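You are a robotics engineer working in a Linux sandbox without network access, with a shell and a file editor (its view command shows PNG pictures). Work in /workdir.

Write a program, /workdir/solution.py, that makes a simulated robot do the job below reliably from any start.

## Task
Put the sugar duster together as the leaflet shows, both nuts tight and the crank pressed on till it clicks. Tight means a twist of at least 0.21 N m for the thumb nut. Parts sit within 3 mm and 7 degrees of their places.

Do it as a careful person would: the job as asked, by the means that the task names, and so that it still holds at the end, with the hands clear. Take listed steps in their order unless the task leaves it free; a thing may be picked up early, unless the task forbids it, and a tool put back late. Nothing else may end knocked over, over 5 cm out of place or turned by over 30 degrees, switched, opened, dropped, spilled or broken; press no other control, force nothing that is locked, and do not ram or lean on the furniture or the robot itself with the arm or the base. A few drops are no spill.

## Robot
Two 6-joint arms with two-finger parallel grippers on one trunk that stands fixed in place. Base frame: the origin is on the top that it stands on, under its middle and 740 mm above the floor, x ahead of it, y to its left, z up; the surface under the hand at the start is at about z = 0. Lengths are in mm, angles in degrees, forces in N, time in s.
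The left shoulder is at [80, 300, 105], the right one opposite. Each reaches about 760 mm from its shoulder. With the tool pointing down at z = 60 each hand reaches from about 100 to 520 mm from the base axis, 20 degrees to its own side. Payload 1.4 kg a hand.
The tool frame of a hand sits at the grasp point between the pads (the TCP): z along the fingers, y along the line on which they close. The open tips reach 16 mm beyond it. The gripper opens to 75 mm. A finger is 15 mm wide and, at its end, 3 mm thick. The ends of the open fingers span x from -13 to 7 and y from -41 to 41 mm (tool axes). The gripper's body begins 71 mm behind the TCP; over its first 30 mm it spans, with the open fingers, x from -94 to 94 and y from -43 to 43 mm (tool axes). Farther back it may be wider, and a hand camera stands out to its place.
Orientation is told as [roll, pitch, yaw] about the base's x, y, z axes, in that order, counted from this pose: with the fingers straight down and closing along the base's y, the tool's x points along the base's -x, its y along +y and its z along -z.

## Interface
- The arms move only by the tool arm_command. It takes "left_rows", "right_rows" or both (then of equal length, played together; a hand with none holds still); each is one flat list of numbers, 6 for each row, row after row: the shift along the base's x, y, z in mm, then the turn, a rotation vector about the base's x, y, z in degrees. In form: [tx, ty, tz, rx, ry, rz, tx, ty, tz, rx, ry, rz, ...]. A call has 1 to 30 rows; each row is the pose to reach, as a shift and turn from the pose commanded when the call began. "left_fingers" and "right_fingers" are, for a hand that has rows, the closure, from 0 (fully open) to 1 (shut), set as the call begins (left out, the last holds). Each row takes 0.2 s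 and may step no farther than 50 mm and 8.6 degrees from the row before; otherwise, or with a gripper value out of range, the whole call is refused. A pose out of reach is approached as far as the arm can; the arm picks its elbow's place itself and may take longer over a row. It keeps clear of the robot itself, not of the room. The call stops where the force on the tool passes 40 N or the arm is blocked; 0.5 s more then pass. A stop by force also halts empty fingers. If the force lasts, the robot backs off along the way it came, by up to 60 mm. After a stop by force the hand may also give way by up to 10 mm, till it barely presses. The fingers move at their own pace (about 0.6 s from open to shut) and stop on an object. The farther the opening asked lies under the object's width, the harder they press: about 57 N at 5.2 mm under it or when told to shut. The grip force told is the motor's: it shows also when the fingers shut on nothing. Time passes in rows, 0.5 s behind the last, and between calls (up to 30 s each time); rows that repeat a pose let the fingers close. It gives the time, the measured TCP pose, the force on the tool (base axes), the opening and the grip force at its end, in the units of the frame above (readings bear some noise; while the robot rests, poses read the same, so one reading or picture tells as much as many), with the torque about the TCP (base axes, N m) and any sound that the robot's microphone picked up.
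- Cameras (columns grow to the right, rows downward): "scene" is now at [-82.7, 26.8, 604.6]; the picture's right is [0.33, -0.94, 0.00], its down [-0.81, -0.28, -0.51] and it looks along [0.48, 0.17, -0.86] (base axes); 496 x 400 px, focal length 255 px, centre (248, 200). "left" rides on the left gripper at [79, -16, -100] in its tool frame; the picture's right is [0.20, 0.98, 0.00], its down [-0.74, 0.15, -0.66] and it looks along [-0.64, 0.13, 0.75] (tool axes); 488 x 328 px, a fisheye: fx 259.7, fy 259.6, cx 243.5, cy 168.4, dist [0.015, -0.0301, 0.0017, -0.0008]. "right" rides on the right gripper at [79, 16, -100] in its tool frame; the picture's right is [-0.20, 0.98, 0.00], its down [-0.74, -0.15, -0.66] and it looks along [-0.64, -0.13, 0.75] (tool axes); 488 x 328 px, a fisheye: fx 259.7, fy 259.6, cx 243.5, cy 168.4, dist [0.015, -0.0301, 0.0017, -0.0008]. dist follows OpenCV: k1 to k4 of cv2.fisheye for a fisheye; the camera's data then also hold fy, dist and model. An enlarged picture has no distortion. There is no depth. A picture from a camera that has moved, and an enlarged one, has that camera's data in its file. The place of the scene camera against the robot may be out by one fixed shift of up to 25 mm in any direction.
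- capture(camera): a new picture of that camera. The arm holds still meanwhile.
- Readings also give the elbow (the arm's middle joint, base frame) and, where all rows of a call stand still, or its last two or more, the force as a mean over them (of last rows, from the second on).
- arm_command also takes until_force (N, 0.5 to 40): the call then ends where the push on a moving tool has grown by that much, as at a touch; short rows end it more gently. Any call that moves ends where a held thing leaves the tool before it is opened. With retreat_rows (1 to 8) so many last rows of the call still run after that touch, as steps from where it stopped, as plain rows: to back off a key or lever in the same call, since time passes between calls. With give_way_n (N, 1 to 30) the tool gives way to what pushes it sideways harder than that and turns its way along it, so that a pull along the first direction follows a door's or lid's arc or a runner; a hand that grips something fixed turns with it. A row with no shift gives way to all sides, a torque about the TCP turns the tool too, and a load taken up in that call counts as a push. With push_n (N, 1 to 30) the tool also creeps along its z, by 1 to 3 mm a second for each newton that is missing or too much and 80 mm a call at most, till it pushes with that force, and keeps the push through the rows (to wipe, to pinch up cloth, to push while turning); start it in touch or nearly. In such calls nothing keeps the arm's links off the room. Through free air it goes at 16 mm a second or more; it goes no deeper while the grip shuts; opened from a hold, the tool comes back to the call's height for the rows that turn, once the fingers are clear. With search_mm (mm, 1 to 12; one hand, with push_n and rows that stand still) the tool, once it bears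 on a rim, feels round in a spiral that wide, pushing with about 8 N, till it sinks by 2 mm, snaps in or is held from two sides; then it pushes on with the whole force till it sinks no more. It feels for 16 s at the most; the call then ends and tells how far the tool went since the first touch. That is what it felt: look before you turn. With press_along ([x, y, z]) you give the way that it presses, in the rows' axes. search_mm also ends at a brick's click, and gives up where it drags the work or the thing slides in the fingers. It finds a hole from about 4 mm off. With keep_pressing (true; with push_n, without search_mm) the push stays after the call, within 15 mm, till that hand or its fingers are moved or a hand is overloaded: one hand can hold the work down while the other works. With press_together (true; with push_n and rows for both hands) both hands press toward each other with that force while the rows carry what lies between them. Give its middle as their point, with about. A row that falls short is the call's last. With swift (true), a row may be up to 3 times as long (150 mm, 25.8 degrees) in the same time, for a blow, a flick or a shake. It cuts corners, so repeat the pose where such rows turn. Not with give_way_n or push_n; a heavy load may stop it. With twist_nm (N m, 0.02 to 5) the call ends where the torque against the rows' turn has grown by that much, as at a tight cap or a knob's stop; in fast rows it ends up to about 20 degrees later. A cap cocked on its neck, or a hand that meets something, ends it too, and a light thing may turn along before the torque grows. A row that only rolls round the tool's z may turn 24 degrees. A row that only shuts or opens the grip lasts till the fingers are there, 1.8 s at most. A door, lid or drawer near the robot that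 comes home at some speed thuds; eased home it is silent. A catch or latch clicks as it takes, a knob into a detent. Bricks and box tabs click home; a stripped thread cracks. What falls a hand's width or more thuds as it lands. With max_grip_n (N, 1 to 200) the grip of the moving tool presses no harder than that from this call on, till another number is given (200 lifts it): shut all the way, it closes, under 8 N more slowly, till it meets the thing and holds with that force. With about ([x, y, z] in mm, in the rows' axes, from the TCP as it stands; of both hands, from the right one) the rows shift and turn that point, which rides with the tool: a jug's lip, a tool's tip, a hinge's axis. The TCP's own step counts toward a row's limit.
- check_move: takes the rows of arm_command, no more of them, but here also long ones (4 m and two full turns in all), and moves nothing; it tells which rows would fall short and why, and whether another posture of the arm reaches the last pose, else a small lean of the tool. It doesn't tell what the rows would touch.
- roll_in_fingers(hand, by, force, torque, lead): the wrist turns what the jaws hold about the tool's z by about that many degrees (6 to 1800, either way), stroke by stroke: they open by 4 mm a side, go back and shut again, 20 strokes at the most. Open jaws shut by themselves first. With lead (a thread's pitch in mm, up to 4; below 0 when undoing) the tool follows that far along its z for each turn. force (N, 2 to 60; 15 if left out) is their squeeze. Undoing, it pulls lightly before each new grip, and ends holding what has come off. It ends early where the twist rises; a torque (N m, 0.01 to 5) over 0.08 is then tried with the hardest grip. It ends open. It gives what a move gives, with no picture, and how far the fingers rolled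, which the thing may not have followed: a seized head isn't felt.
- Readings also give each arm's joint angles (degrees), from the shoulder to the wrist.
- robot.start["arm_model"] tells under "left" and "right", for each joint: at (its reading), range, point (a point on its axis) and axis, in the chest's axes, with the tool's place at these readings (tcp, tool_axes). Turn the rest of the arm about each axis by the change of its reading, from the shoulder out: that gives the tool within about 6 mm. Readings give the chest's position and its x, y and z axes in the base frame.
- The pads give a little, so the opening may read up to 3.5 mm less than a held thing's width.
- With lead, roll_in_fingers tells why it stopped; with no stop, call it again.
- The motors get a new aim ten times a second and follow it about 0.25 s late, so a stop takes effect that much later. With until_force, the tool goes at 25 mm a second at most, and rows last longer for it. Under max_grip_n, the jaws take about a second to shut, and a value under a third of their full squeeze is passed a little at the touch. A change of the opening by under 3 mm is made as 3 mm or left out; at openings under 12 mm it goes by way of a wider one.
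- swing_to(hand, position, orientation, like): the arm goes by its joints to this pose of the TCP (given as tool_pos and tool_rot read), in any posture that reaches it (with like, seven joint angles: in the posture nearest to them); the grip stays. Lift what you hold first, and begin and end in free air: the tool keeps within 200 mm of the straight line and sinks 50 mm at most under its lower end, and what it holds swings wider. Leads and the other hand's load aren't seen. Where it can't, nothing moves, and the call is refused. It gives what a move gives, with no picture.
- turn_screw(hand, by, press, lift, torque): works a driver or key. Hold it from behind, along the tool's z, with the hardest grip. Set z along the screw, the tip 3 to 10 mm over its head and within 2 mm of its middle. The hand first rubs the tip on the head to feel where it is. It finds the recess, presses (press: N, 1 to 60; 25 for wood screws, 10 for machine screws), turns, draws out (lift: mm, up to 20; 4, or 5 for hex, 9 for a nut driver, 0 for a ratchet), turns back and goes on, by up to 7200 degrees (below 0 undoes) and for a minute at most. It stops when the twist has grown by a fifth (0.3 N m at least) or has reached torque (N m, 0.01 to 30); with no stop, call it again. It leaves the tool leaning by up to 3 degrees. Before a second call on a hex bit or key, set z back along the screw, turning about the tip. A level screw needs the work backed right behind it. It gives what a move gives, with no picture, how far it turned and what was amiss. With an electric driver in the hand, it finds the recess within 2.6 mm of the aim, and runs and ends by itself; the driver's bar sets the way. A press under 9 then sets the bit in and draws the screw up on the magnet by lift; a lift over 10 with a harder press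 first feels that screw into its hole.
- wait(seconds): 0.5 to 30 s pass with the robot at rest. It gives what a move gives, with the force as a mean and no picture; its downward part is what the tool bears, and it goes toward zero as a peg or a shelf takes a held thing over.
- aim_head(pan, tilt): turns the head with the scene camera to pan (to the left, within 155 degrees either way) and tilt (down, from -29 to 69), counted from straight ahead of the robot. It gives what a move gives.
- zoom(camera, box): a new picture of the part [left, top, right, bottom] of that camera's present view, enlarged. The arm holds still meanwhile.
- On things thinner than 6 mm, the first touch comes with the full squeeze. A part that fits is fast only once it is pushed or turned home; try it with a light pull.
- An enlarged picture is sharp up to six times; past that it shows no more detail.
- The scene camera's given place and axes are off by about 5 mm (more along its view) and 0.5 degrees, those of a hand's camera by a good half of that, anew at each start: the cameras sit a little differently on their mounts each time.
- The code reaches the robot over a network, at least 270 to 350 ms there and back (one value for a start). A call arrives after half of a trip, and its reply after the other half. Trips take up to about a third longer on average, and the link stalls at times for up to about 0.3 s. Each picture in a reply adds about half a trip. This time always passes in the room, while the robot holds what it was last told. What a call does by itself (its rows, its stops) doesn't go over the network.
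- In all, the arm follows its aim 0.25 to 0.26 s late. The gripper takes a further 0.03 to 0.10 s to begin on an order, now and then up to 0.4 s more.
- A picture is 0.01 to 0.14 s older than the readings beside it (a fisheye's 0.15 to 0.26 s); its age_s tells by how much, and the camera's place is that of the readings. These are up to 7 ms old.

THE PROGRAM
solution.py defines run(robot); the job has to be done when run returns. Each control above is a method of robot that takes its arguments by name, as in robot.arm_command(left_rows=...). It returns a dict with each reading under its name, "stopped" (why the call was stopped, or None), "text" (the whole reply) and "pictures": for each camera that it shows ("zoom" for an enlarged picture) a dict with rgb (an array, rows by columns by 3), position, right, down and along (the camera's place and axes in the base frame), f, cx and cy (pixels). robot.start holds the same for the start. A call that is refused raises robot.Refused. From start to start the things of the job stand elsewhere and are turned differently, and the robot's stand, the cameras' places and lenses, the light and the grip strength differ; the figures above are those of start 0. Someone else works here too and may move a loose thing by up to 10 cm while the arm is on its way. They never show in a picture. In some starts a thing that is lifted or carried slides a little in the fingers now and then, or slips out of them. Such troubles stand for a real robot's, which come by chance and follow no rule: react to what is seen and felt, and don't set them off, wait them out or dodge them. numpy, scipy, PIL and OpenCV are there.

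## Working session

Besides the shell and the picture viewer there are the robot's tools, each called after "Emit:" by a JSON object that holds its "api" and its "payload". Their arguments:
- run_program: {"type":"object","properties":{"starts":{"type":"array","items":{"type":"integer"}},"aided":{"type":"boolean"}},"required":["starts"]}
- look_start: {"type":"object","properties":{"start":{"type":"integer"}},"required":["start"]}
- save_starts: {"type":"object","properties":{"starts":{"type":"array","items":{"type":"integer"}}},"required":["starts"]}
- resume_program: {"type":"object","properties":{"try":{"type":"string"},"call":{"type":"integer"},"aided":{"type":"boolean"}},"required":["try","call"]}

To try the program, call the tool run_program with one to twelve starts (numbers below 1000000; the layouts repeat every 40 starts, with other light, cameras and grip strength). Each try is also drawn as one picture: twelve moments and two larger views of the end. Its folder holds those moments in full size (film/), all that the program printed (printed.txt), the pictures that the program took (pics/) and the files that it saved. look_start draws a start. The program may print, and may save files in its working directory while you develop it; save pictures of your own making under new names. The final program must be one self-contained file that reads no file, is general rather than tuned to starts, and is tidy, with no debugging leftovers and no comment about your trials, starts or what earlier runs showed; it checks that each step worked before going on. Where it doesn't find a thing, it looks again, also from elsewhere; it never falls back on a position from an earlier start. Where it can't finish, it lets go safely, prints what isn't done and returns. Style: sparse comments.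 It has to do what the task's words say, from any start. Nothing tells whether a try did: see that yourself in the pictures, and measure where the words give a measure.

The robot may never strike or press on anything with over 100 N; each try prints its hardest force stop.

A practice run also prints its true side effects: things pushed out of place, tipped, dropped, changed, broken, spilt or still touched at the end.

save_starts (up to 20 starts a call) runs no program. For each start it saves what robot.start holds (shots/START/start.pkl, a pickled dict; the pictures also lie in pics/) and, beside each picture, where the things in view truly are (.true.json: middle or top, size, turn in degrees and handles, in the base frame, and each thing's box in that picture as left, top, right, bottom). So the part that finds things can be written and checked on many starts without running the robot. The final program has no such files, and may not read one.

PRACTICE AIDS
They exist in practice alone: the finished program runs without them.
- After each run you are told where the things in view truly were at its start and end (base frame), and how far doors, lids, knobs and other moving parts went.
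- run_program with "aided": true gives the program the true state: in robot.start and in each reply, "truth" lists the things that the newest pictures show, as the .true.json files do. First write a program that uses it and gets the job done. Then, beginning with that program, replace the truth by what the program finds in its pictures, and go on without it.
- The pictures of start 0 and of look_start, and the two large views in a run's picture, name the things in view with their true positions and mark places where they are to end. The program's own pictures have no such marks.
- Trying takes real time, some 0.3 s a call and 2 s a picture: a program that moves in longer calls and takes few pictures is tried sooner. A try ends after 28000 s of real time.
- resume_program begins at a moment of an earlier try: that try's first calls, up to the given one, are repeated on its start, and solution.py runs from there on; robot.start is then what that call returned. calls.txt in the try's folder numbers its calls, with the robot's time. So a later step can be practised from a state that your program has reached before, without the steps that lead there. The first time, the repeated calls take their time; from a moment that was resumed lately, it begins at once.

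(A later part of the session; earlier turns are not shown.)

```bash
cd /workdir; for s in 1 3 4 6 8 9 11 16; do echo "=== $s"; cut -c1-200 runs/045_start$s/log.txt | sed -n '/RELEASED/,$p' | head -50; done
```

```text
=== 1
RELEASED 190.4
   TRUTH square column ((148.0, -2.0, 8.0), 90) -63.0
follow base 0.90/235 [-1.29 -0.95  0.23 -0.02 -0.02 -0.25]
  fallen? column [152.87  -7.87  12.51] 93.43811347863716 0.88/96 True
  fallen? column [126.4  -23.44  37.85] 52.069075590564154 0.69/157 True
  fallen? column [131.38 -17.99  14.63] 50.44337488307482 0.65/142 True
  fallen? column [144.45 -16.76  35.76] 97.01020382524962 0.66/131 True
  fallen? column [105.5  -34.27  38.51] 27.152664555519916 0.58/163 True
  fallen? column [107.88 -30.17  15.42] 26.87074795447006 0.53/147 True
  inspect column 0.90/340 [ 5.46  1.36  4.24  0.34 -2.3   0.28]
  inspect column 0.91/340 [ 0.18  0.02  0.06  0.01 -0.06 -0.01]
found column [100.93 -33.56  10.34] lean 91.0737627392949
relay column [130.  40.   0.]
  spot column 0.88/277 [ 1.    3.28  1.2   0.37 -1.22  0.58]
column left cost 32.1 tilt 50 34 268.8
  spot column 0.91/514 [ 0.4  -1.31  0.28 -0.02  0.04 -0.23]
     nudge [ 0.    1.1   0.   -0.65  0.22 -0.51] got [-0.14  0.93 -0.1  -0.53 -0.02 -0.71] miss [-0.41  0.45 -1.92  0.14 -0.17  0.14]
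     nudge [0.   0.45 0.   0.   0.   0.  ] got [-0.06  0.19  0.02  0.12  0.02  0.  ] miss [-0.31 -0.3  -1.01 -0.13 -0.35  0.07]
     nudge [ 0.    0.8   0.   -0.54  0.25 -0.49] got [-0.07  0.85 -0.05 -0.31  0.02 -0.5 ] miss [ 0.54 -0.19 -0.74 -0.24 -0.38  0.04]
     nudge [0.  0.  0.  0.  0.2 0. ] got [-0.07  0.    0.01  0.01 -0.01  0.  ] miss [ 0.25 -0.3  -0.75 -0.26 -0.4  -0.04]
     nudge [ 0.18  0.    0.   -0.25  0.21  0.  ] got [ 0.09 -0.01  0.01 -0.38  0.1   0.  ] miss [-0.31  0.78 -0.23 -0.01 -0.1   0.07]
  at grip [-0.31  0.78 -0.23 -0.01 -0.1   0.07]
  opening 15.2 16
  load 0.72/210 [ 0.31  0.96  0.41 -0.47  0.05  0.  ]
  load 0.81/226 [-0.06  0.09 -0.05  0.04  0.04 -0.  ]
     nudge [ 0.    0.    0.35 -0.68 -0.82  0.  ] got [ 0.08 -0.06  0.5  -0.65 -0.42 -0.  ] miss [ 0.47 -1.81  1.16 -0.37  0.11  0.4 ]
     nudge [ 0.    0.    0.    0.   -0.44  0.  ] got [ 0.09  0.01 -0.01  0.07 -0.02  0.  ] miss [ 1.09 -1.8   1.02 -0.41  0.04  0.48]
  put down [ 2.56  0.34 -1.62  0.33 -0.92 -0.46]
   TRUTH square column ((118.0, 39.0, 62.0), 0) 120.0
  spot column 0.84/511 [-2.98  2.55  1.29  0.35  0.01  0.31]
  spot column 0.88/190 [-0.31  0.55 -0.08  0.01  0.04  0.22]
column left cost 2.4 tilt 22 34 316.6
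  spot column 0.90/297 [ 0.01  0.02 -0.14 -0.03  0.09 -0.13]
     nudge [ 0.    0.    1.04 -0.92  0.26  0.  ] got [-0.06  0.06  0.98 -0.89  0.06 -0.07] miss [ 0.52  0.08 -0.05  0.08 -0.14  0.  ]
     nudge [ 0.    0.    0.    0.    0.   -0.27] got [ 0.05 -0.01 -0.01  0.   -0.06 -0.03] miss [ 0.98  0.24 -0.13  0.1  -0.18  0.1 ]
     nudge [-0.18  1.3   0.   -0.42  0.    0.  ] got [-0.24  1.5  -0.08 -0.29  0.01  0.01] miss [-0.28 -0.53  0.49 -1.16 -0.25 -0.08]
     nudge [0.   0.   0.   0.   0.   0.27] got [ 0.1  -0.08  0.02  0.01 -0.    0.01] miss [ 0.22 -0.46  0.26 -1.11 -0.25  0.  ]
  at grip [ 0.22 -0.46  0.26 -1.11 -0.25  0.  ]
  opening 15.2 16
  load 0.86/225 [ 1.9   0.43 -0.07  0.14 -0.58 -0.01]
FETCHED 332.8
  load 0.85/233 [-0.07  0.11 -0.01  0.08  0.03 -0.01]
     nudge [ 0.    0.    0.77 -0.91  0.    0.  ] got [-0.09  0.04  0.9  -0.83  0.1   0.  ] miss [-0.3  -1.61  1.02 -0.24  0.01  0.  ]
     nudge [ 0.    0.    0.   -0.34  0.    0.  ] got [-0.07  0.01 -0.02 -0.32 -0.02  0.01] miss [-1.02  0.25  0.77  0.08  0.05 -0.06]
  put down [ 0.21  1.45 -1.78  0.59  0.07  0.14]
   TRUTH square column ((122.0, -101.0, 62.0), 0) 90.0
  spot column 0.90/286 [ 0.54 -0.33  1.18 -0.19 -0.07 -0.47]
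=== 3
RELEASED 201.6
   TRUTH stirring paddle ((172.0, -30.0, 10.0), 99) -147.0
follow base 0.94/242 [ 0.26 -1.75  0.35 -0.02  0.01  0.18]
  fallen? paddle [ 189.95 -106.76   19.26] 94.30044828802586 0.48/87 True
  fallen? paddle [272.6  -42.15  42.07] 55.1585351581669 0.45/99 True
  fallen? paddle [239.72 -62.09  18.13] 92.72925240096178 0.45/88 True
  inspect paddle 0.41/368 [-12.99  -4.16 -11.39   0.43  -2.54  -0.68]
  inspect paddle 0.35/353 [-0.31  2.05 -1.44  0.12  0.76  6.31]
  inspect paddle 0.46/300 [ 9.42 -8.14  5.35  0.26  0.65  4.08]
  fallen? paddle [32.27 32.17 23.39] 96.76562784836952 0.52/165 False
  fallen? paddle [32.82 22.3  43.93] 97.1512717309027 0.50/163 False
  fallen? paddle [110.96  26.44  41.64] 79.63370511594925 0.49/188 True
  fallen? paddle [118.95  35.7   21.6 ] 79.6237507264076 0.49/170 True
  fallen? paddle [230.11  72.25  42.9 ] 112.10612163949803 0.47/51 True
  inspect paddle 0.47/394 [11.51 -5.12 -1.33 -0.24  0.91 -6.21]
  inspect paddle 0.57/389 [  1.91  -0.92  -1.38  -0.2    0.93 -18.13]
  inspect paddle 0.57/389 [-0.13 -0.2   0.   -0.04 -0.02 -1.79]
  inspect paddle 0.56/152 [-3.77  5.03  0.25  0.93  1.56 -0.41]
  inspect paddle 0.35/154 [ 0.56 -0.19  0.02 -0.78 -0.71  0.  ]
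  fallen? paddle [333.02 -73.09  19.61] 94.46185127928102 0.59/69 True
  fallen? paddle [449.08  37.13  20.28] 50.96964436445845 0.75/76 True
  fallen? paddle [448.33  78.15  20.38] 51.01041095215925 0.73/37 True
  fallen? paddle [449.34  60.73  19.53] 50.98970519615191 0.69/78 True
  fallen? paddle [449.67   4.28  20.13] 51.01831892876951 0.65/101 True
  fallen? paddle [429.71  51.21  44.  ] 51.055393934014994 0.62/95 True
  fallen? paddle [430.41 -13.74  44.3 ] 51.09225210540895 0.46/139 True
  inspect paddle 0.26/78 [ 0.19  0.44 -0.96  0.64 -0.81  0.06]
  inspect paddle 0.15/232 [ 0.65 -0.88  0.26  0.69  0.28  0.02]
  inspect paddle 0.21/173 [-9.18  8.2  -1.52 -1.69  0.49 -2.5 ]
  inspect paddle 0.52/316 [-0.2  -0.64 -1.36 -0.05  0.24 -0.69]
  inspect paddle 0.53/318 [ 0.02  0.04 -0.   -0.01 -0.    0.02]
TROUBLE not found 342.9
follow base 0.93/242 [ 0.31 -1.82  0.23 -0.02  0.    0.2 ]
  fallen? paddle [294.52 -57.25  20.38] 54.48127613228301 0.57/74 True
  fallen? paddle [316.33 -56.96  20.26] 53.666358879655334 0.54/46 True
  fallen? paddle [233.14 -40.38  44.9 ] 94.31434343700403 0.49/101 True
  fallen? paddle [223.55 -95.32  19.97] 49.6032381973706 0.46/119 True
  inspect paddle 0.08/176 [-1.08  0.41 -1.57  0.8   0.02 -0.75]
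  inspect paddle 0.16/243 [ 1.06 -2.08  0.23 -3.74 -1.98 -0.04]
  inspect paddle 0.51/338 [ 9.96 -5.29  7.24 -2.95 -4.   15.08]
  inspect paddle 0.51/338 [ 0.95 -1.24  0.69 -0.44 -0.36  0.17]
  inspect paddle 0.36/417 [-1.42  0.58 -1.53  0.53  0.51 -0.51]
  fallen? paddle [270.03 -73.09  19.54] 94.61961389957938 0.65/69 True
  fallen? paddle [139.79 -31.34  44.31] 95.03894022414815 0.52/82 True
  fallen? paddle [ 33.68 237.58  43.82] 78.26392388155418 0.50/112 True
  fallen? paddle [154.41 -27.8   20.36] 93.2416042426414 0.47/80 True
  fallen? paddle [ 450.81 -139.35   18.59] 47.915318752659196 0.45/99 True
  fallen? paddle [299.52 131.16  45.15] 94.10125104827843 0.47/19 True
  inspect paddle 0.41/481 [ 1.55  2.37  1.34  0.99 -0.21 -9.13]
  fallen? paddle [114.58 220.19  43.25] 94.10479123316486 0.62/76 True
=== 4
RELEASED 194.5
   TRUTH hopper tube ((158.0, -76.0, 24.0), 90) 34.0
follow base 0.90/259 [ 1.18 -1.73 -0.34  0.01  0.    1.  ]
  fallen? hopper tube [141.31 -75.91  21.24] 90.65491121635728 0.74/165 True
  fallen? hopper tube [252.13  -3.65  25.33] 48.595299539809325 0.74/106 True
  fallen? hopper tube [240.26 -24.74  52.17] 75.30391661453291 0.52/141 True
  inspect hopper tube 0.61/416 [ 0.98  0.58 -1.04 -0.13 -1.9   0.  ]
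  inspect hopper tube 0.61/416 [ 0.01 -0.    0.   -0.   -0.    0.  ]
  inspect hopper tube 0.74/396 [ 5.11 -1.56 -1.58  0.17  0.24  0.  ]
  inspect hopper tube 0.73/395 [ 0.51 -0.15 -0.   -0.   -0.   -0.  ]
found hopper tube [251.89 -20.59   2.79] lean 48.850071159631774
relay hopper tube [130.   0.   0.]
  spot hopper tube 0.27/206 [  7.45  -3.17   2.63   5.02 -30.36   0.06]
  inspect hopper tube 0.24/420 [-5.31 -4.13 12.74  5.59 -4.32  0.  ]
TROUBLE the hopper tube is not where it was seen 262.6
follow base 0.89/259 [ 1.55 -1.8   0.05  0.01 -0.01  1.04]
  fallen? hopper tube [257.14  18.32  48.99] 99.93890968145081 0.72/200 True
  fallen? hopper tube [260.97  17.25  26.66] 99.93393326512404 0.70/184 True
  fallen? hopper tube [251.8  -71.45  27.18] 80.75507351646284 0.57/107 True
  fallen? hopper tube [249.1  -58.44  48.48] 73.70287384572168 0.47/104 True
  inspect hopper tube 0.51/253 [-8.07  1.77  0.45 -0.1  -0.06  0.  ]
  inspect hopper tube 0.52/253 [-0.2  -0.01  0.   -0.    0.   -0.  ]
  inspect hopper tube 0.68/443 [-6.4   0.34  0.63 -0.05 -0.14  0.  ]
  inspect hopper tube 0.69/443 [-0.22 -0.01 -0.   -0.   -0.    0.  ]
found hopper tube [284.7   14.8   37.56] lean 99.79689532352262
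relay hopper tube [130.   0.   0.]
  spot hopper tube 0.25/275 [ 10.    11.47  -6.65  -4.7  -18.44  -0.  ]
  inspect hopper tube 0.27/398 [-0.41 15.27 12.78  7.97  5.17 -0.  ]
TROUBLE the hopper tube is not where it was seen 331.5
follow base 0.90/259 [ 1.15 -1.74 -0.29  0.01  0.    1.02]
  fallen? hopper tube [418.08 162.38  51.7 ] 80.81815727496443 0.74/81 True
  fallen? hopper tube [403.92 172.22  27.44] 74.72957596927507 0.61/64 True
  fallen? hopper tube [446.02 165.18  27.3 ] 99.38147872855616 0.60/78 True
  fallen? hopper tube [377.06 162.7   52.17] 74.87250920338224 0.56/59 True
  fallen? hopper tube [421.86 164.29  27.87] 84.17043421021606 0.50/101 True
  fallen? hopper tube [244.82  25.12  49.51] 77.04527504123064 0.49/102 True
  inspect hopper tube 0.71/467 [ 0.18  4.07 -0.49 -3.09 -3.84  0.  ]
  inspect hopper tube 0.71/465 [ 0.55  0.78 -0.    0.01 -0.01  0.  ]
found hopper tube [411.56 136.72  46.64] lean 77.05620255306984
relay hopper tube [130.   0.   0.]
  spot hopper tube 0.22/301 [-17.46  -6.09   0.83  -8.54   5.22   0.  ]
  inspect hopper tube 0.29/528 [-14.61  -3.08  12.49  -4.25   4.74  -0.  ]
TROUBLE the hopper tube is not where it was seen 388.7
=== 6
RELEASED 233.9
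   TRUTH sieve cup ((194.0, -143.0, 24.0), 82) 49.0
follow base 0.95/272 [-0.02  0.32  0.05 -0.05 -0.   -0.13]
  fallen? sieve cup [ 199.67 -142.81   24.6 ] 82.19741616729107 0.95/150 True
  fallen? sieve cup [ 211.96 -187.7    45.22] 97.49901696696034 0.49/128 True
  inspect sieve cup 0.96/448 [ 0.95  0.04  0.58  0.03 -0.29  0.  ]
  inspect sieve cup 0.96/448 [ 0.  0. -0. -0. -0.  0.]
found sieve cup [ 191.75 -117.48   20.  ] lean 81.90293561793621
relay sieve cup [130.   0.   0.]
  spot sieve cup 0.97/186 [-1.08 -3.56 -2.15 -0.12 -0.43 -0.  ]
  tray 0.84/122 [-2.99  4.59  0.48 -0.    0.    0.16]
sieve cup right cost 9.8 tilt 31 72 294.8
  spot sieve cup 0.99/358 [ 0.13  0.47  0.14  0.06 -0.15 -0.  ]
     nudge [ 0.59  0.85  0.   -0.7   0.72  0.  ] got [ 0.47  1.11 -0.01 -0.92  0.52  0.  ] miss [-1.22 -0.43  0.11  0.08 -0.67 -0.37]
     nudge [0.   0.   0.   0.29 0.   0.  ] got [ 0.02  0.04  0.03  0.67  0.11 -0.01] miss [ 1.67  0.29  0.14  0.3  -1.37 -0.42]
     nudge [ 0.    1.31  0.   -0.61  0.    0.  ] got [ 0.05  1.13 -0.01 -1.15  0.    0.01] miss [-2.35 -0.56 -0.18  0.11 -0.02 -0.42]
     nudge [0.   0.   0.   0.56 0.2  0.  ] got [ 0.01  0.08  0.    0.83  0.11 -0.11] miss [ 1.04  0.27 -0.25  0.33 -0.82 -0.51]
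     nudge [ 0.    0.    0.   -0.29  0.    0.  ] got [ 0.03 -0.01 -0.01 -0.59 -0.03  0.  ] miss [-1.23 -0.29  0.02  0.2  -0.23 -0.54]
  at grip [-1.23 -0.29  0.02  0.2  -0.23 -0.54]
  opening 52.1 54
  load 0.97/250 [ 0.24 -1.6  -1.63  0.55  0.44 -0.  ]
  load 0.98/276 [-0.09  0.01  0.07  0.02  0.07 -0.  ]
     nudge [0.   0.45 0.   0.   0.   0.  ] got [-0.07  0.56 -0.02  0.01  0.07 -0.1 ] miss [-0.59  1.14  0.44  0.39 -0.02 -0.13]
     nudge [ 0.    0.    0.    0.   -0.24  0.  ] got [-0.09 -0.03 -0.01  0.02 -0.09 -0.01] miss [-0.82  1.04  0.08  0.32 -0.08 -0.04]
  put down [ 2.79 -0.78  0.23 -0.15 -0.78  0.14]
   TRUTH sieve cup ((125.0, 5.0, 28.0), 0) -27.0
  spot sieve cup 1.00/291 [-2.45  0.74  1.11  0.03 -0.01 -0.  ]
   TRUTH sieve cup ((115.0, 74.0, 28.0), 0) -27.0
  spot sieve cup 0.21/252 [10.59 11.91  0.59 -0.04  0.    0.  ]
  inspect sieve cup 0.21/453 [ 1.68 11.97 -3.88 -7.85 14.5   0.02]
TROUBLE the sieve cup is not where it was seen 342.4
follow base 0.95/272 [ 0.05  0.3   0.05 -0.05 -0.   -0.16]
found sieve cup [118.81  75.32   2.47] 0.89/105
TROUBLE not found 356.7
follow base 0.94/272 [ 0.05  0.3   0.05 -0.05 -0.   -0.15]
TROUBLE not found 356.7
=== 8
RELEASED 193.3
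   TRUTH shaft bush ((151.0, 14.0, 10.0), 63) -48.0
follow base 0.90/230 [-0.4  -0.24 -0.06  0.   -0.   -0.7 ]
  fallen? bush [144.29  -3.81  37.21] 23.103742181572233 0.52/63 True
  fallen? bush [146.23   7.95  13.5 ] 24.79567824219465 0.49/59 True
  fallen? bush [154.09  21.58  12.87] 74.7723400110449 0.47/57 True
  inspect bush 0.53/240 [ 8.65  6.77 -8.56  4.39 -8.59  0.  ]
  inspect bush 0.56/238 [-0.01  0.   -0.03  0.87 -0.33 -0.  ]
  inspect bush 0.59/267 [-7.22 -8.14 16.94  6.95 -6.27 -0.  ]
  inspect bush 0.59/268 [-0.42 -0.26  0.83  0.42  0.08  0.  ]
  inspect bush 0.47/286 [-1.95 -1.4   8.   -8.24  9.46  0.  ]
  fallen? bush [313.7  283.46  38.25] 48.69146944568161 0.50/30 False
  fallen? bush [341.9  352.64  12.81] 50.00482862279812 0.56/18 False
TROUBLE not found 260.3
follow base 0.90/230 [-0.41 -0.3  -0.05 -0.   -0.   -0.7 ]
  fallen? bush [138.9   30.14  35.88] 26.023798541911148 0.49/61 True
  inspect bush 0.52/250 [0.23 0.15 3.38 1.05 0.99 0.  ]
  inspect bush 0.55/250 [-0.42 -0.06  0.71  0.38  0.98  0.  ]
  fallen? bush [308.71 280.3   37.16] 1.2301765306081647 0.64/33 True
  fallen? bush [135.41  17.32  36.14] 1.1009412439229695 0.51/35 True
  fallen? bush [318.5  337.3   36.62] 25.254604224960815 0.50/30 True
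  fallen? bush [342.14 352.62  12.78] 50.21925722040651 0.63/19 False
search right [ 413.48 -200.68    0.  ]
search right [ 323.44 -140.74    0.  ]
search right [ 145. -390.    0.]
search right [ 210. -290.    0.]
search right [ 390. -250.    0.]
search right [190. -80.   0.]
TROUBLE not found 388.3
follow base 0.92/230 [-0.47 -0.3  -0.06 -0.   -0.   -0.7 ]
  fallen? bush [153.38  25.84  14.39] 1.9415755703954254 0.62/50 True
  fallen? bush [152.42  35.41  36.92] 25.857314489014602 0.59/54 True
  inspect bush 0.55/222 [  1.1   -5.06  -3.53 -12.17  -4.92   0.  ]
  inspect bush 0.53/221 [-0.1  -0.51  0.23 -1.39  0.18  0.  ]
  inspect bush 0.55/183 [ -0.57  -8.59 -23.33 -10.72   1.35  -0.  ]
  inspect bush 0.55/186 [ 0.16 -0.27 -2.73 -0.71 -0.19  0.  ]
  fallen? bush [152.31  13.68  12.75] 25.781734900744055 0.50/46 True
  inspect bush 0.48/210 [ 3.28  0.32  1.99  2.21  3.49 -0.  ]
  fallen? bush [308.7  279.88  37.3 ] 1.7463943449276456 0.64/33 True
  fallen? bush [318.34 336.87  36.97] 25.031219856909516 0.47/30 True
  fallen? bush [342.17 352.08  13.17] 50.00091165760534 0.61/18 False
TROUBLE not found 451.7
=== 9
RELEASED 195.5
   TRUTH spout collar ((116.0, 89.0, 15.0), 0) -148.0
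follow base 0.87/218 [-0.41 -0.53  0.25  0.    0.03 -0.12]
found spout collar [104.75  84.6    2.49] 0.95/120
  spot spout collar 0.82/375 [-1.17  3.32 -0.01  0.04 -0.03 -0.  ]
spout collar left cost 0.1 tilt 15 74 227.5
  spot spout collar 0.80/778 [ 0.19 -0.06  0.11  0.11 -0.06  0.  ]
     nudge [ 0.    1.06  0.   -0.36  0.   -0.77] got [ 0.08  1.09 -0.   -0.49 -0.   -0.4 ] miss [ 0.51  0.77 -0.01 -0.42  0.02  0.3 ]
     nudge [ 0.    0.    0.    0.    0.   -0.64] got [ 0.02  0.   -0.04  0.06 -0.01 -0.19] miss [ 0.47  0.68 -0.14 -0.46  0.06  0.51]
     nudge [ 0.    0.    1.44 -1.73  0.    0.78] got [ 0.13 -0.01  1.19 -1.49 -0.02  0.71] miss [ 0.26  0.3  -1.12 -0.05  0.05 -0.26]
     nudge [0.   0.45 0.   0.   0.   0.  ] got [ 0.08  0.61  0.1  -0.19 -0.08 -0.11] miss [ 0.84 -0.3   1.36 -0.53 -0.11 -0.07]
     nudge [ 0.   -0.45  0.    0.    0.   -0.75] got [ 0.   -0.5  -0.01 -0.02 -0.01 -0.9 ] miss [-0.09  0.48 -0.42 -0.08  0.22  0.8 ]
  at grip [-0.09  0.48 -0.42 -0.08  0.22  0.8 ]
  opening 54.3 56
  load 0.79/719 [ 0.9  -0.26  0.41 -0.03 -0.13  0.  ]
FETCHED 243.3
  load 0.76/774 [-0.02  0.    0.    0.01  0.    0.  ]
     nudge [ 0.    0.    0.6  -0.67  0.    0.  ] got [ 0.03 -0.13  0.51 -0.64  0.08 -0.07] miss [-1.08  0.4  -0.86  0.1   0.29  0.08]
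  put down [-0.44 -1.54  0.19 -0.11  0.14 -0.01]
   TRUTH spout collar ((116.0, 91.0, 15.0), 0) -149.0
  spot spout collar 0.80/719 [-1.28  1.03  0.18 -0.01  0.01  0.  ]
=== 11
RELEASED 217.1
   TRUTH stirring paddle ((157.0, 135.0, 11.0), 101) -104.0
follow base 0.93/218 [ 2.84 -4.45  0.42 -0.03 -0.   -0.17]
  fallen? paddle [138.78 133.07  15.  ] 98.1478846507354 0.85/111 True
  fallen? paddle [128.17 136.16  40.25] 96.52944763072375 0.56/124 True
  fallen? paddle [226.02  74.45  45.45] 108.54592703746684 0.51/129 True
  inspect paddle 0.90/316 [ 2.61 -0.52  0.83  0.4   1.4   0.58]
  inspect paddle 0.90/316 [ 0.04 -0.02  0.01  0.01  0.01  0.  ]
found paddle [129.47  90.48  18.58] lean 99.55663813840894
  spot paddle 0.79/185 [-0.5  -0.4  -0.28  0.14 -0.06  0.2 ]
TROUBLE no hand can take the paddle to its place 264.2
follow base 0.92/218 [ 2.75 -4.28  0.49 -0.03 -0.   -0.22]
  spot paddle 0.59/232 [ 3.    0.6  -1.02  0.43  0.34 -0.3 ]
TROUBLE no hand can take the paddle to its place 291.2
follow base 0.91/218 [ 2.78 -4.28  0.5  -0.03 -0.   -0.21]
  spot paddle 0.79/194 [-2.73  0.07  0.7  -0.28 -0.11  0.19]
TROUBLE no hand can take the paddle to its place 317.6
=== 16
RELEASED 207.6
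  load 0.78/176 [-1.67 -0.42 -0.04 -0.18 -0.76 -0.  ]
   TEXT stopped in row 9 (left hand): the force on the tool passed its limit at 40 N (the readings are from after the stop); the commanded pose is now the measured one
TROUBLE the left arm stopped: stopped in row 9 (left hand): the force on the tool passed its limit at 40 N (the readings are from after the stop); the commanded pose is now the measured one 217.1
  load 0.80/170 [-0.45  0.48  0.01 -0.06  0.61  3.94]
  load 0.69/182 [-0.7   0.16 -0.01  0.26 -0.52 -0.2 ]
     nudge [ 0.    3.07  1.72  0.    0.   -2.44] got [ 0.21 -0.02  0.25 -0.43 -0.9  -1.8 ] miss [  4.52  17.99 -29.23   4.98   0.     2.68]
     nudge [0.   3.05 1.58 0.   2.41 1.71] got [ 0.04  0.15 -0.02 -0.55  0.79  1.89] miss [  3.45  20.06 -29.03   5.15  -0.14   0.72]
  put down [  0.61  32.4  -29.87   7.63   0.05   0.43]
   TRUTH square column ((109.0, -120.0, 8.0), 90) 143.0
  spot column 0.10/199 [-0.94  0.12 -0.09 -0.    0.   -0.  ]
anchor False [ 0.21  0.31  0.42 -1.11  0.62 -0.88] 253.4
follow base 0.93/256 [-0.35 -0.39  0.2   0.   -0.03 -0.55]
  spot column 0.16/199 [-2.47 25.52  0.3  -0.07 -0.   -0.14]
  inspect column 0.29/329 [  1.99   3.35  11.92   6.67 -18.84  -9.47]
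TROUBLE the column is not where it was seen 265.9
follow base 0.94/256 [-0.35 -0.38  0.2   0.   -0.03 -0.54]
  fallen? column [ 109.24 -121.77   10.71] 94.85270019095938 0.92/148 True
  fallen? column [ 109.17 -121.76   11.05] 95.26352526397899 0.92/148 True
  fallen? column [ 110.59 -118.66   24.07] 96.83809440302488 0.78/151 True
  fallen? column [ 119.82 -107.58   14.62] 93.15969306079094 0.71/104 True
  fallen? column [ 120.29 -105.08   43.14] 32.59659597612526 0.61/191 True
  fallen? column [  96.   -138.47   16.53] 77.46146447553224 0.61/149 True
  inspect column 0.86/272 [-5.54  0.18  1.15 -0.29  3.84  0.25]
  inspect column 0.86/272 [-0.12  0.01 -0.01  0.01  0.05  0.02]
found column [145.76 -73.96  21.5 ] lean 98.73610243998826
  spot column 0.80/141 [ 14.58  -1.88  -1.89   2.14  -5.1  -15.47]
  spot sieve cup 0.07/153 [-3.81  3.16  0.22 -0.01 -0.02 -0.  ]
TROUBLE no hand can take the column to its place 321.1
```

```bash
cd /workdir; cat src/h_bench.py src/e_find.py
```

```text
# ---------------------------------------------------------------- the bench

FOLDED, PARKED = np.array([0., -30, 105, 10, 90, 0]), np.array([0., -30, 105, -60, 90, 0])
KIT = [RING, PAN, GRID, COLUMN, COLUMN, BRIDGE, NUT, NUT, COLLAR, TUBE, CUP, PADDLE, LID, BUSH, CRANK]
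HEAD_AIMS = [(0, 47), (30, 47), (-30, 47), (-38, 68), (0, 68), (38, 68), (52, 47), (-52, 47)]
TRAY_SPOTS = [(40, 0), (-50, 60)]
HIDDEN_SPOTS = [(85, 90), (40, 290), (150, -10), (300, 260), (0, 420), (480, 150), (330, -50), (130, -220)]


def parked(arm):
    return np.abs(arm.q - PARKED).max() < 8


class Bench:
    """What is known of the things on the table, and the ways to look at them."""

    def __init__(self, robot):
        self.robot = robot
        self.arms = [Arm(robot, 'left'), Arm(robot, 'right')]
        self.calibration, self.head_shift = Calibration(self.arms), np.zeros(3)
        self.trunk = [Thing(POST, pose())] + [Thing(SHOULDER, arm.root) for arm in self.arms]
        self.base, self.room, self.load, self.last, self.tries = None, None, None, None, 0
        self.loose, self.built, self.trays, self.holders, self.views = [], [], {}, [], []

    def furniture(self):
        return [*self.trays.values(), *self.holders, *([self.room] if self.room else [])]

    def things(self):
        return self.trunk + self.furniture() + self.loose + self.built

    def grounded(self, thing):
        """The thing's pose without the error in height and lean that a sighting leaves."""
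        ground = self.ground_at(thing.T, thing.kind)
        if thing.tumbled() or abs(thing.T[2, 3] - ground) > 7:
            return thing.T
        return upright(*thing.T[:2, 3], ground, yaw_of(thing.T))

    def covers(self, arm=None, but=()):
        near = self.loose + self.built + self.holders + ([self.load.thing] if self.load else [])
        return (arm.fingers() if arm else []) + [t.item() for t in near if t not in but]

    def move_assembly(self, T):
        shift = T @ inv(self.base.T)
        for thing in self.built:
            thing.T = shift @ thing.T

    def park(self, arm):
        if not parked(arm):
            path = route(arm, arm.q, FOLDED, self.things(), arm.opening) or steps(arm.q, FOLDED)
            arm.follow(path + steps(FOLDED, PARKED), learn=False)
        if arm.adrift:
            arm.anchor()

    def park_idle(self):
        for arm in self.arms:
            if not self.load or arm is not self.load.plan.arm:
                self.park(arm)

    def travel(self, arm, q, **options):
        self.park(self.arms[1 - self.arms.index(arm)])
        if arm.adrift and not self.load:
            self.park(arm)
        load = self.load and apply(self.load.T, self.load.thing.kind.shape.outline(np.array([0, 0, 999]), 12)[0])
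        start = FOLDED if parked(arm) else arm.q
        path = route(arm, start, q, self.things(), options.get('opening', arm.opening), load)
        if path is None:
            raise Trouble('there is no clear way for the arm')
        arm.follow(steps(arm.q, start) + path or [q], hold=3, **options)

    def head_view(self, pan, tilt):
        self.robot.aim_head(pan=float(pan), tilt=float(tilt))
        picture = self.robot.zoom(camera='scene', box=[149, 120, 347, 280])['pictures']['zoom']
        R = axes(picture['right'], picture['down'], picture['along'])
        return View(picture, pose(self.head_shift + picture['position'], R))

    def vantages(self, arm, point, count):
        """Postures well over the table from which the hand camera has the point in view, lower ones if need be."""
        rng, options = np.random.default_rng(len(self.calibration.sightings) + self.tries), []
        heading = np.degrees(np.arctan2(*(point - arm.root[:3, 3])[1::-1]))
        for width, floor in [(60, 160)] * 2000 + [(120, 130)] * 6000:
            R = tool_axes(heading + rng.uniform(-width, width), rng.uniform(-5, 45)) @ turn(2, rng.uniform(-width, width))
            sight = R @ [rng.uniform(-.45, -.2), rng.uniform(-width, width) / 300, .94] * rng.uniform(240, 420)
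            q = arm.joints(pose(point - sight - R @ arm.mount[:3, 3], R), exact=False)
            if arm.leeway(q) < 5 or abs(q[4] - 90) > 55 or abs(q[0]) > 100:
                continue
            upper_arm = np.linspace(arm.root[:3, 3], arm.chain(q)[1][2], 8)
            blocked = norm(np.linspace(point, point - sight, 12)[:, None] - upper_arm, axis=2).min() < 75
            hand = balls(arm, q, 75)
            if (not blocked and hand[:, 2].min() > floor and own_gap(arm, q, 75) > 20
                    and clearances([hand], self.things(), 40).min() > 39):
                options.append(q)
                if len(options) == count:
                    break
        return options

    def visit(self, arm, options):
        """Goes to the first of the postures that has a clear way, and gives its number."""
        for i, q in enumerate(options[:6]):
            try:
                self.travel(arm, q, opening=75)
                return i
            except Trouble:
                self.park(arm)

    def stand_over(self, arm, point):
        def cost(q):
            return norm(q - arm.q) / 200 + arm.camera(q)[2, 2] + norm(arm.camera(q)[:2, 3] - point[:2]) / 150
        return self.visit(arm, sorted(self.vantages(arm, point, 25), key=cost)) is not None

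    def hand_views(self, arm, point, radius):
        return [arm.look(point + corners(radius * .7, radius * .7, 10))] if self.stand_over(arm, point) else []

    def nearest_first(self, point):
        return sorted(self.arms, key=lambda arm: norm(arm.root[:3, 3] - point))

    def calibrate(self, arm):
        """Sights the base from six postures that differ as much as they can."""
        options, seen = self.vantages(arm, self.base.T[:3, 3], 80), []
        for _ in range(min(len(options), 12)):
            middle = np.mean(options, axis=0)
            options.sort(key=lambda q: -norm(q - seen, axis=1).min() if seen else norm(q - middle))
            choice = self.visit(arm, options)
            if choice is None:
                break
            q = options.pop(choice)
            view = arm.look(apply(self.calibration.base(), corners(125, 75, 14)), .08 if seen else .2)
            if self.calibration.sight(arm, view, arm.fingers()):
                seen.append(q)
            elif self.follow_base():
                self.calibration.base_is_near(self.base.T)
            if len(seen) == 6:
                break
        if len(seen) < 4:
            raise Trouble('the base was not found by the hand camera')

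    def head_view_of(self, point):
        x, y, z = point - [-60, 0, 620]
        return self.head_view(np.degrees(np.arctan2(point[1], point[0] + 10)), min(68, np.degrees(np.arctan2(-z, np.hypot(x, y)))))

    def assembly(self):
        """The built parts in the base's frame. Those of the hopper have too much play to go by their edges."""
        return [(t.kind.shape if i <= KIT.index(COLLAR) else Shape(t.kind.shape.solids), inv(self.base.T) @ t.T)
                for i, t in enumerate(self.built)]

    def head_on_base(self):
        self.park_idle()
        view, matches = self.head_view_of(self.base.T[:3, 3]), []
        for T in [self.base.T] + likely_places(view, BASE, 0, 4):
            T = upright(*T[:2, 3], 0, yaw_of(self.base.T) + wrap(yaw_of(T) - yaw_of(self.base.T), 180))
            matches.append(Fit(view, self.assembly(), T, spread(8, 8, 1, .15, .15, 3)).best())
        return view, max(matches, key=lambda match: match.share * match.count)

    def follow_base(self):
        """Looks for the base with the head, and tells whether it has been moved."""
        _, best = self.head_on_base()
        shift = logm(inv(self.base.T) @ best.T)
        log('follow base %.2f/%d' % (best.share, best.count), shift)
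        if best.share < .6 or norm(shift[:2]) < 10 and abs(shift[5]) < 3:
            return False
        self.move_assembly(upright(*best.T[:2, 3], 0, yaw_of(best.T)))
        return True

    def missing(self):
        kinds = list(KIT)
        for thing in self.loose + self.built[1:] + ([self.load.thing] if self.load else []):
            kinds.remove(thing.kind)
        return kinds

    def fits_in(self, thing):
        """Whether a find is a missing part, at a place that nothing else takes up."""
        middle = thing.middle()
        return (thing.kind in self.missing() and all(norm((t.middle() - middle)[:2]) > 24 for t in self.loose)
                and all(t.distance(middle[None])[0] > 2.5 for t in self.trunk + self.built + [self.room] if t))

    def take_stock(self, views, arm=None):
        """Adds the missing parts that stand in the views."""
        finds = []
        for view, kind in itertools.product(views, set(self.missing())):
            holder = kind is COLUMN and len(self.holders) < 2
            levels = [2.5, 13] if self.last else [12 if kind is BRIDGE else 4 if holder else 2.5]
            finds += find(view, kind, levels, self.covers(arm), holder=holder)
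        self.views += views
        for f in sorted(finds, key=Find.doubt):
            thing = f.thing
            standing = abs(thing.T[2, 3] - self.ground_at(thing.T, thing.kind)) < 5
            if f.share > .6 and f.count > 24 and standing and self.fits_in(thing):
                self.loose.append(thing)
                log('found', thing.kind.name, thing.T[:3, 3], '%.2f/%d' % (f.share, f.count))
                self.furnish(thing)

    def fallen(self, views, arm=None):
        """What may be missing parts that lie or lean in the views, on the table or on the assembly, the likeliest first."""
        levels = [3, 27] + [self.built[-1].box()[:, 2].max() - 8] * (len(self.built) > KIT.index(BRIDGE) + 1)
        covers = self.covers(arm) + [t.item() for t in self.furniture()]
        finds = [f for view in views for kind in set(self.missing()) for f in find_fallen(view, kind, levels, covers)]
        for f in sorted(finds, key=Find.doubt)[:6]:
            log('  fallen?', f.thing.kind.name, f.thing.middle(), lean_of(f.thing.T), '%.2f/%d' % (f.share, f.count), self.fits_in(f.thing))
        return [f.thing for f in sorted(finds, key=Find.doubt) if f.count > 40 and self.fits_in(f.thing)]

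    def inspect(self, arm, thing):
        """Corrects the pose of a part that may lie in any way by a close look, and tells whether it is there."""
        view, trial = arm.look(thing.box(14), .03), Thing(thing.kind, thing.T)
        for doubt, share in (1, .5), (.4, .62):
            match = fit_freely(view, trial, self.covers(arm, [thing]), doubt)
            log('  inspect', thing.kind.name, '%.2f/%d' % (match.share, match.count), logm(inv(trial.T) @ match.T))
            if not match.found(share, 90):
                return False
            trial.T = match.T
        thing.T = trial.T
        return True

    def look_at(self, arm, point):
        """Looks with a hand for the missing parts round the point, however they lie."""
        views = self.hand_views(arm, point, 150)
        self.take_stock(views, arm)
        for thing in self.fallen(views, arm)[:4]:
            if self.fits_in(thing) and self.inspect(arm, thing) and self.fits_in(thing):
                self.loose.append(thing)
                log('found', thing.kind.name, thing.T[:3, 3], 'lean', lean_of(thing.T))

    def furnish(self, thing):
        """The bridge shows where its tray and the leaflet are, and so do the columns in their holders."""
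        if thing.kind is BRIDGE:
            T = facing_away(upright(*thing.T[:2, 3], 0, yaw_of(thing.T) + 90)) @ pose((-118, 0, 0))
            if not self.room or norm(logm(inv(self.room.T) @ T) * [1, 1, 0, 0, 0, 3]) < 15:
                self.room, self.trays[HOPPER_TRAY] = Thing(ROOM, T), Thing(HOPPER_TRAY, T)
        if thing.kind is COLUMN and len(self.holders) < 2:
            self.holders.append(Thing(HOLDER, upright(*thing.T[:2, 3], 4, yaw_of(thing.T))))
            if len(self.holders) == 2:
                a, b = (t.T[:2, 3] for t in self.holders)
                T = facing_away(upright(*(a + b) / 2, 0, np.degrees(np.arctan2(*(a - b)[::-1])) + 90))
                self.trays[PAN_TRAY] = Thing(PAN_TRAY, T @ pose((-125, 72.5, 0)))

    def see_tray(self, tray, views, doubt, arm=None):
        cov = spread(doubt, doubt, .5, .02, .02, doubt / 3)
        matches = [Fit(view, [(tray.kind.shape, pose())], tray.T, cov, self.covers(arm)).best(.7, 2) for view in views]
        best = max(matches, key=lambda match: match.share * match.count)
        log('  tray %.2f/%d' % (best.share, best.count), logm(inv(tray.T) @ best.T))
        if best.share > .45 and best.count > 30:
            tray.T = upright(*best.T[:2, 3], 0, yaw_of(best.T))

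    def ground_at(self, T, kind=None):
        """The height at which a part stands at this place: on the base, a tray or the table, the bridge on its rests."""
        if (np.abs(apply(inv(self.base.T), T[:3, 3])[:2]) < (125, 75)).all():
            return 14
        if kind is BRIDGE and (not self.room or (np.abs(apply(inv(self.room.T), T[:3, 3])[:2] - (118, 0)) < (20, 45)).all()):
            return 12
        on_tray = any((np.abs(apply(inv(t.T), T[:3, 3])[:2]) < TRAY_SIZES[sort]).all() for sort, t in self.trays.items())
        return 4 if on_tray else 0

    def search(self):
        """Looks with the hands at the trays and at the places that the head may not see, till no part is missing."""
        spots = [(self.nearest_first(tray.T[:3, 3])[0], apply(tray.T, [x, y, 0]))
                 for x, y in TRAY_SPOTS for tray in self.trays.values()]
        spots += [(arm, apply(arm.root, [x, y * arm.side, 0])) for x, y in HIDDEN_SPOTS for arm in self.arms]
        for arm, point in spots:
            wanted = {kind in (RING, PAN, GRID, COLUMN, NUT) for kind in self.missing()}
            if (arm.side > 0) in wanted and not (self.room and self.room.distance(point[None])[0] < 60):
                log('search', arm.hand, point)
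                self.take_stock(self.hand_views(arm, point, 170), arm)

    def settle(self):
        self.views = []
        for thing in self.loose:
            thing.T = self.grounded(thing)

    def look_again(self, point):
        """Looks for the missing parts near the point first, then everywhere."""
        self.park_idle()
        view = self.head_view_of(point * [1, 1, 0])
        self.take_stock([view])
        for arm in self.nearest_first(point):
            if self.missing():
                self.look_at(arm, point * [1, 1, .4])
        if self.missing():
            self.park_idle()
            self.take_stock([self.head_view(*aim) for aim in HEAD_AIMS])
        for thing in self.fallen([view])[:3]:
            if self.fits_in(thing):
                self.look_at(self.nearest_first(thing.middle())[0], thing.middle())
        if self.tries % 2 == 0:
            self.search()
        self.settle()

    def survey(self):
        self.park_idle()
        for aside, up in (0, 0), (14, 8), (-14, 14):
            views = [self.head_view(pan + aside, tilt - up) for pan, tilt in HEAD_AIMS]
            finds = [f for view in views for f in find(view, BASE, [0], heights=12) if f.share > .65]
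            if finds:
                break
        else:
            raise Trouble('the base was not found')
        T = max(finds, key=lambda f: f.share * f.count).thing.T
        self.base = Thing(BASE, upright(*T[:2, 3], 0, yaw_of(T)))
        self.built, self.head_shift[2] = [self.base], -T[2, 3]
        for view in views:
            view.T = raised(view.T, -T[2, 3])
        self.take_stock(views)
        self.calibration.base_is_near(self.base.T)
        for arm in self.arms:
            self.calibrate(arm)
        shift = pose((self.calibration.base() - self.base.T)[:3, 3])
        log('shift', shift[:3, 3], self.head_shift)
        self.base.T, self.head_shift = self.calibration.base(), self.head_shift + shift[:3, 3]
        for thing in self.loose + self.furniture() + views:
            thing.T = shift @ thing.T
        for thing, arm in zip(self.trunk[1:], self.arms):
            thing.T = arm.root @ expm(arm.errors[6:12])
        self.trunk[0].T = pose(np.mean([arm.errors[6:9] for arm in self.arms], axis=0))
        self.search()
        for tray in self.trays.values():
            self.see_tray(tray, self.views, 6)
        self.settle()


# ---------------------------------------------------------------- finding parts

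@dataclass(eq=False)
class Find:
    thing: Thing
    view: View
    share: float
    count: int

    def doubt(self):
        return -self.share * min(self.count, 32) - .01 * self.count


def paint_share(view, kind, R, places):
    shares = [view.lookup(view.painted(colour), view.pixels(P @ R.T + places[:, None]), False).mean(1)
              for colour, P in kind.paint]
    return np.min(shares, axis=0)


def headings(kind):
    return [turn(2, yaw) for yaw in (np.arange(0, kind.symmetry, min(20, 700 / kind.radius)) if kind.symmetry else [0])]


def tumbles(kind):
    """The ways in which a part may have come to rest after a fall."""
    if kind.symmetry >= 180:
        return headings(kind)
    leans = (25, 50, 75, 95) if kind.height > kind.radius * .9 else (22,)
    return headings(kind) + [turn(2, yaw) @ turn(1, lean) for lean in leans
                             for yaw in np.arange(0, 360, min(1500 / lean, 1200 / kind.height))]


def likely_poses(view, kind, turns, level, count, step=2.5, covers=()):
    """Poses with the part's middle at the level at which its edges and colours agree best with the picture."""
    step *= 2 if kind.radius > 60 else 1
    u = np.mgrid[0:view.size[0]:step, 0:view.size[1]:step].reshape(2, -1).T
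    middles, cells = view.ground(u, level), (u * 3 // view.size) @ [1, 3]
    near = np.flatnonzero((norm(middles[:, :2], axis=1) < 950) & (middles[:, 0] > -80))
    for shape, T in covers:
        eye, ends = apply(inv(T), view.T[:3, 3]), apply(inv(T), middles[near])
        near = near[~shape.hides(eye, ends + (ends - eye) * (shape is kind.shape))]
    closeness = np.maximum(1 - view.edge_maps() / (1.6 * step), 0)
    closeness -= np.array([cv2.blur(layer, (41, 41)) for layer in closeness])
    rated = []
    for R in turns:
        places = middles - R[:, 2] * kind.height / 2
        chosen = near[paint_share(view, kind, R, places[near]) > .55]
        for cell in np.unique(cells[chosen]):
            here = places[chosen[cells[chosen] == cell]]
            T = pose(here.mean(0), R)
            P, D = kind.shape.seen(apply(inv(T), view.T[:3, 3]), 3)
            some = np.linspace(0, len(P) - 1, 56).astype(int)
            P, D = P[some] @ R.T, D[some] @ R.T
            ways = view.directions(P + T[:3, 3], D)
            for skip, keep in (5, 250), (1, 40):
                score = view.lookup(closeness, view.pixels(P[::skip] + here[:, None]), 0, ways[::skip]).mean(1)
                order = np.argsort(-score)[:keep]
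                here, score = here[order], score[order]
            rated += [(value, place, R) for value, place in zip(score, here) if value > .2]
    best = []
    for _, place, R in sorted(rated, key=lambda entry: -entry[0]):
        thing = Thing(kind, pose(place, R))
        if all(norm(thing.middle() - other.middle()) > 16 for other in best):
            best.append(thing)
        if len(best) == count:
            break
    return [thing.T for thing in best]


def likely_places(view, kind, z, count):
    return likely_poses(view, kind, headings(kind), z + kind.height / 2, count)


def confirmed(view, kind, matches):
    return [Find(Thing(kind, m.T), view, m.share, m.count) for m in matches
            if m.share > .45 and paint_share(view, kind, m.T[:3, :3], m.T[None, :3, 3])[0] > .55]


def find(view, kind, levels, covers=(), heights=.5, holder=False):
    """The parts of this kind that stand upright in the view, at one of the levels."""
    group, doubt = [(kind.shape, pose())] + [(HOLDER.shape, pose())] * holder, 2 + kind.radius / 20
    cov = spread(doubt, doubt, heights, .15, .15, min(12, 450 / kind.radius) if kind.symmetry else .01)
    places = [T for z in levels for T in likely_places(view, kind, z, 5 if kind in (NUT, COLUMN) else 3)]
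    return confirmed(view, kind, [Fit(view, group, T, cov, covers).best(.8, 2) for T in places])


def fit_freely(view, thing, covers, doubt=1.):
    """Fits a part that may lie in any way near its pose, most in doubt along the line of sight."""
    kind, middle = thing.kind, pose((0, 0, thing.kind.height / 2))
    sight = apply(inv(thing.T @ middle), view.T[:3, 3])
    cov = spread(4, 4, 4, 9, 9, kind.yaw_doubt(9))
    cov[:3, :3] += 100 * np.outer(sight, sight) / (sight @ sight)
    match = Fit(view, [(kind.shape, inv(middle))], thing.T @ middle, doubt ** 2 * cov, covers).best(.8, 4)
    match.T = match.T @ inv(middle)
    return match


def find_fallen(view, kind, levels, covers):
    rise = min(kind.radius, kind.height / 2)
    poses = [T for z in levels for T in likely_poses(view, kind, tumbles(kind), z + rise, 4, 3.5, covers)]
    return confirmed(view, kind, [fit_freely(view, Thing(kind, T), covers) for T in poses])
```

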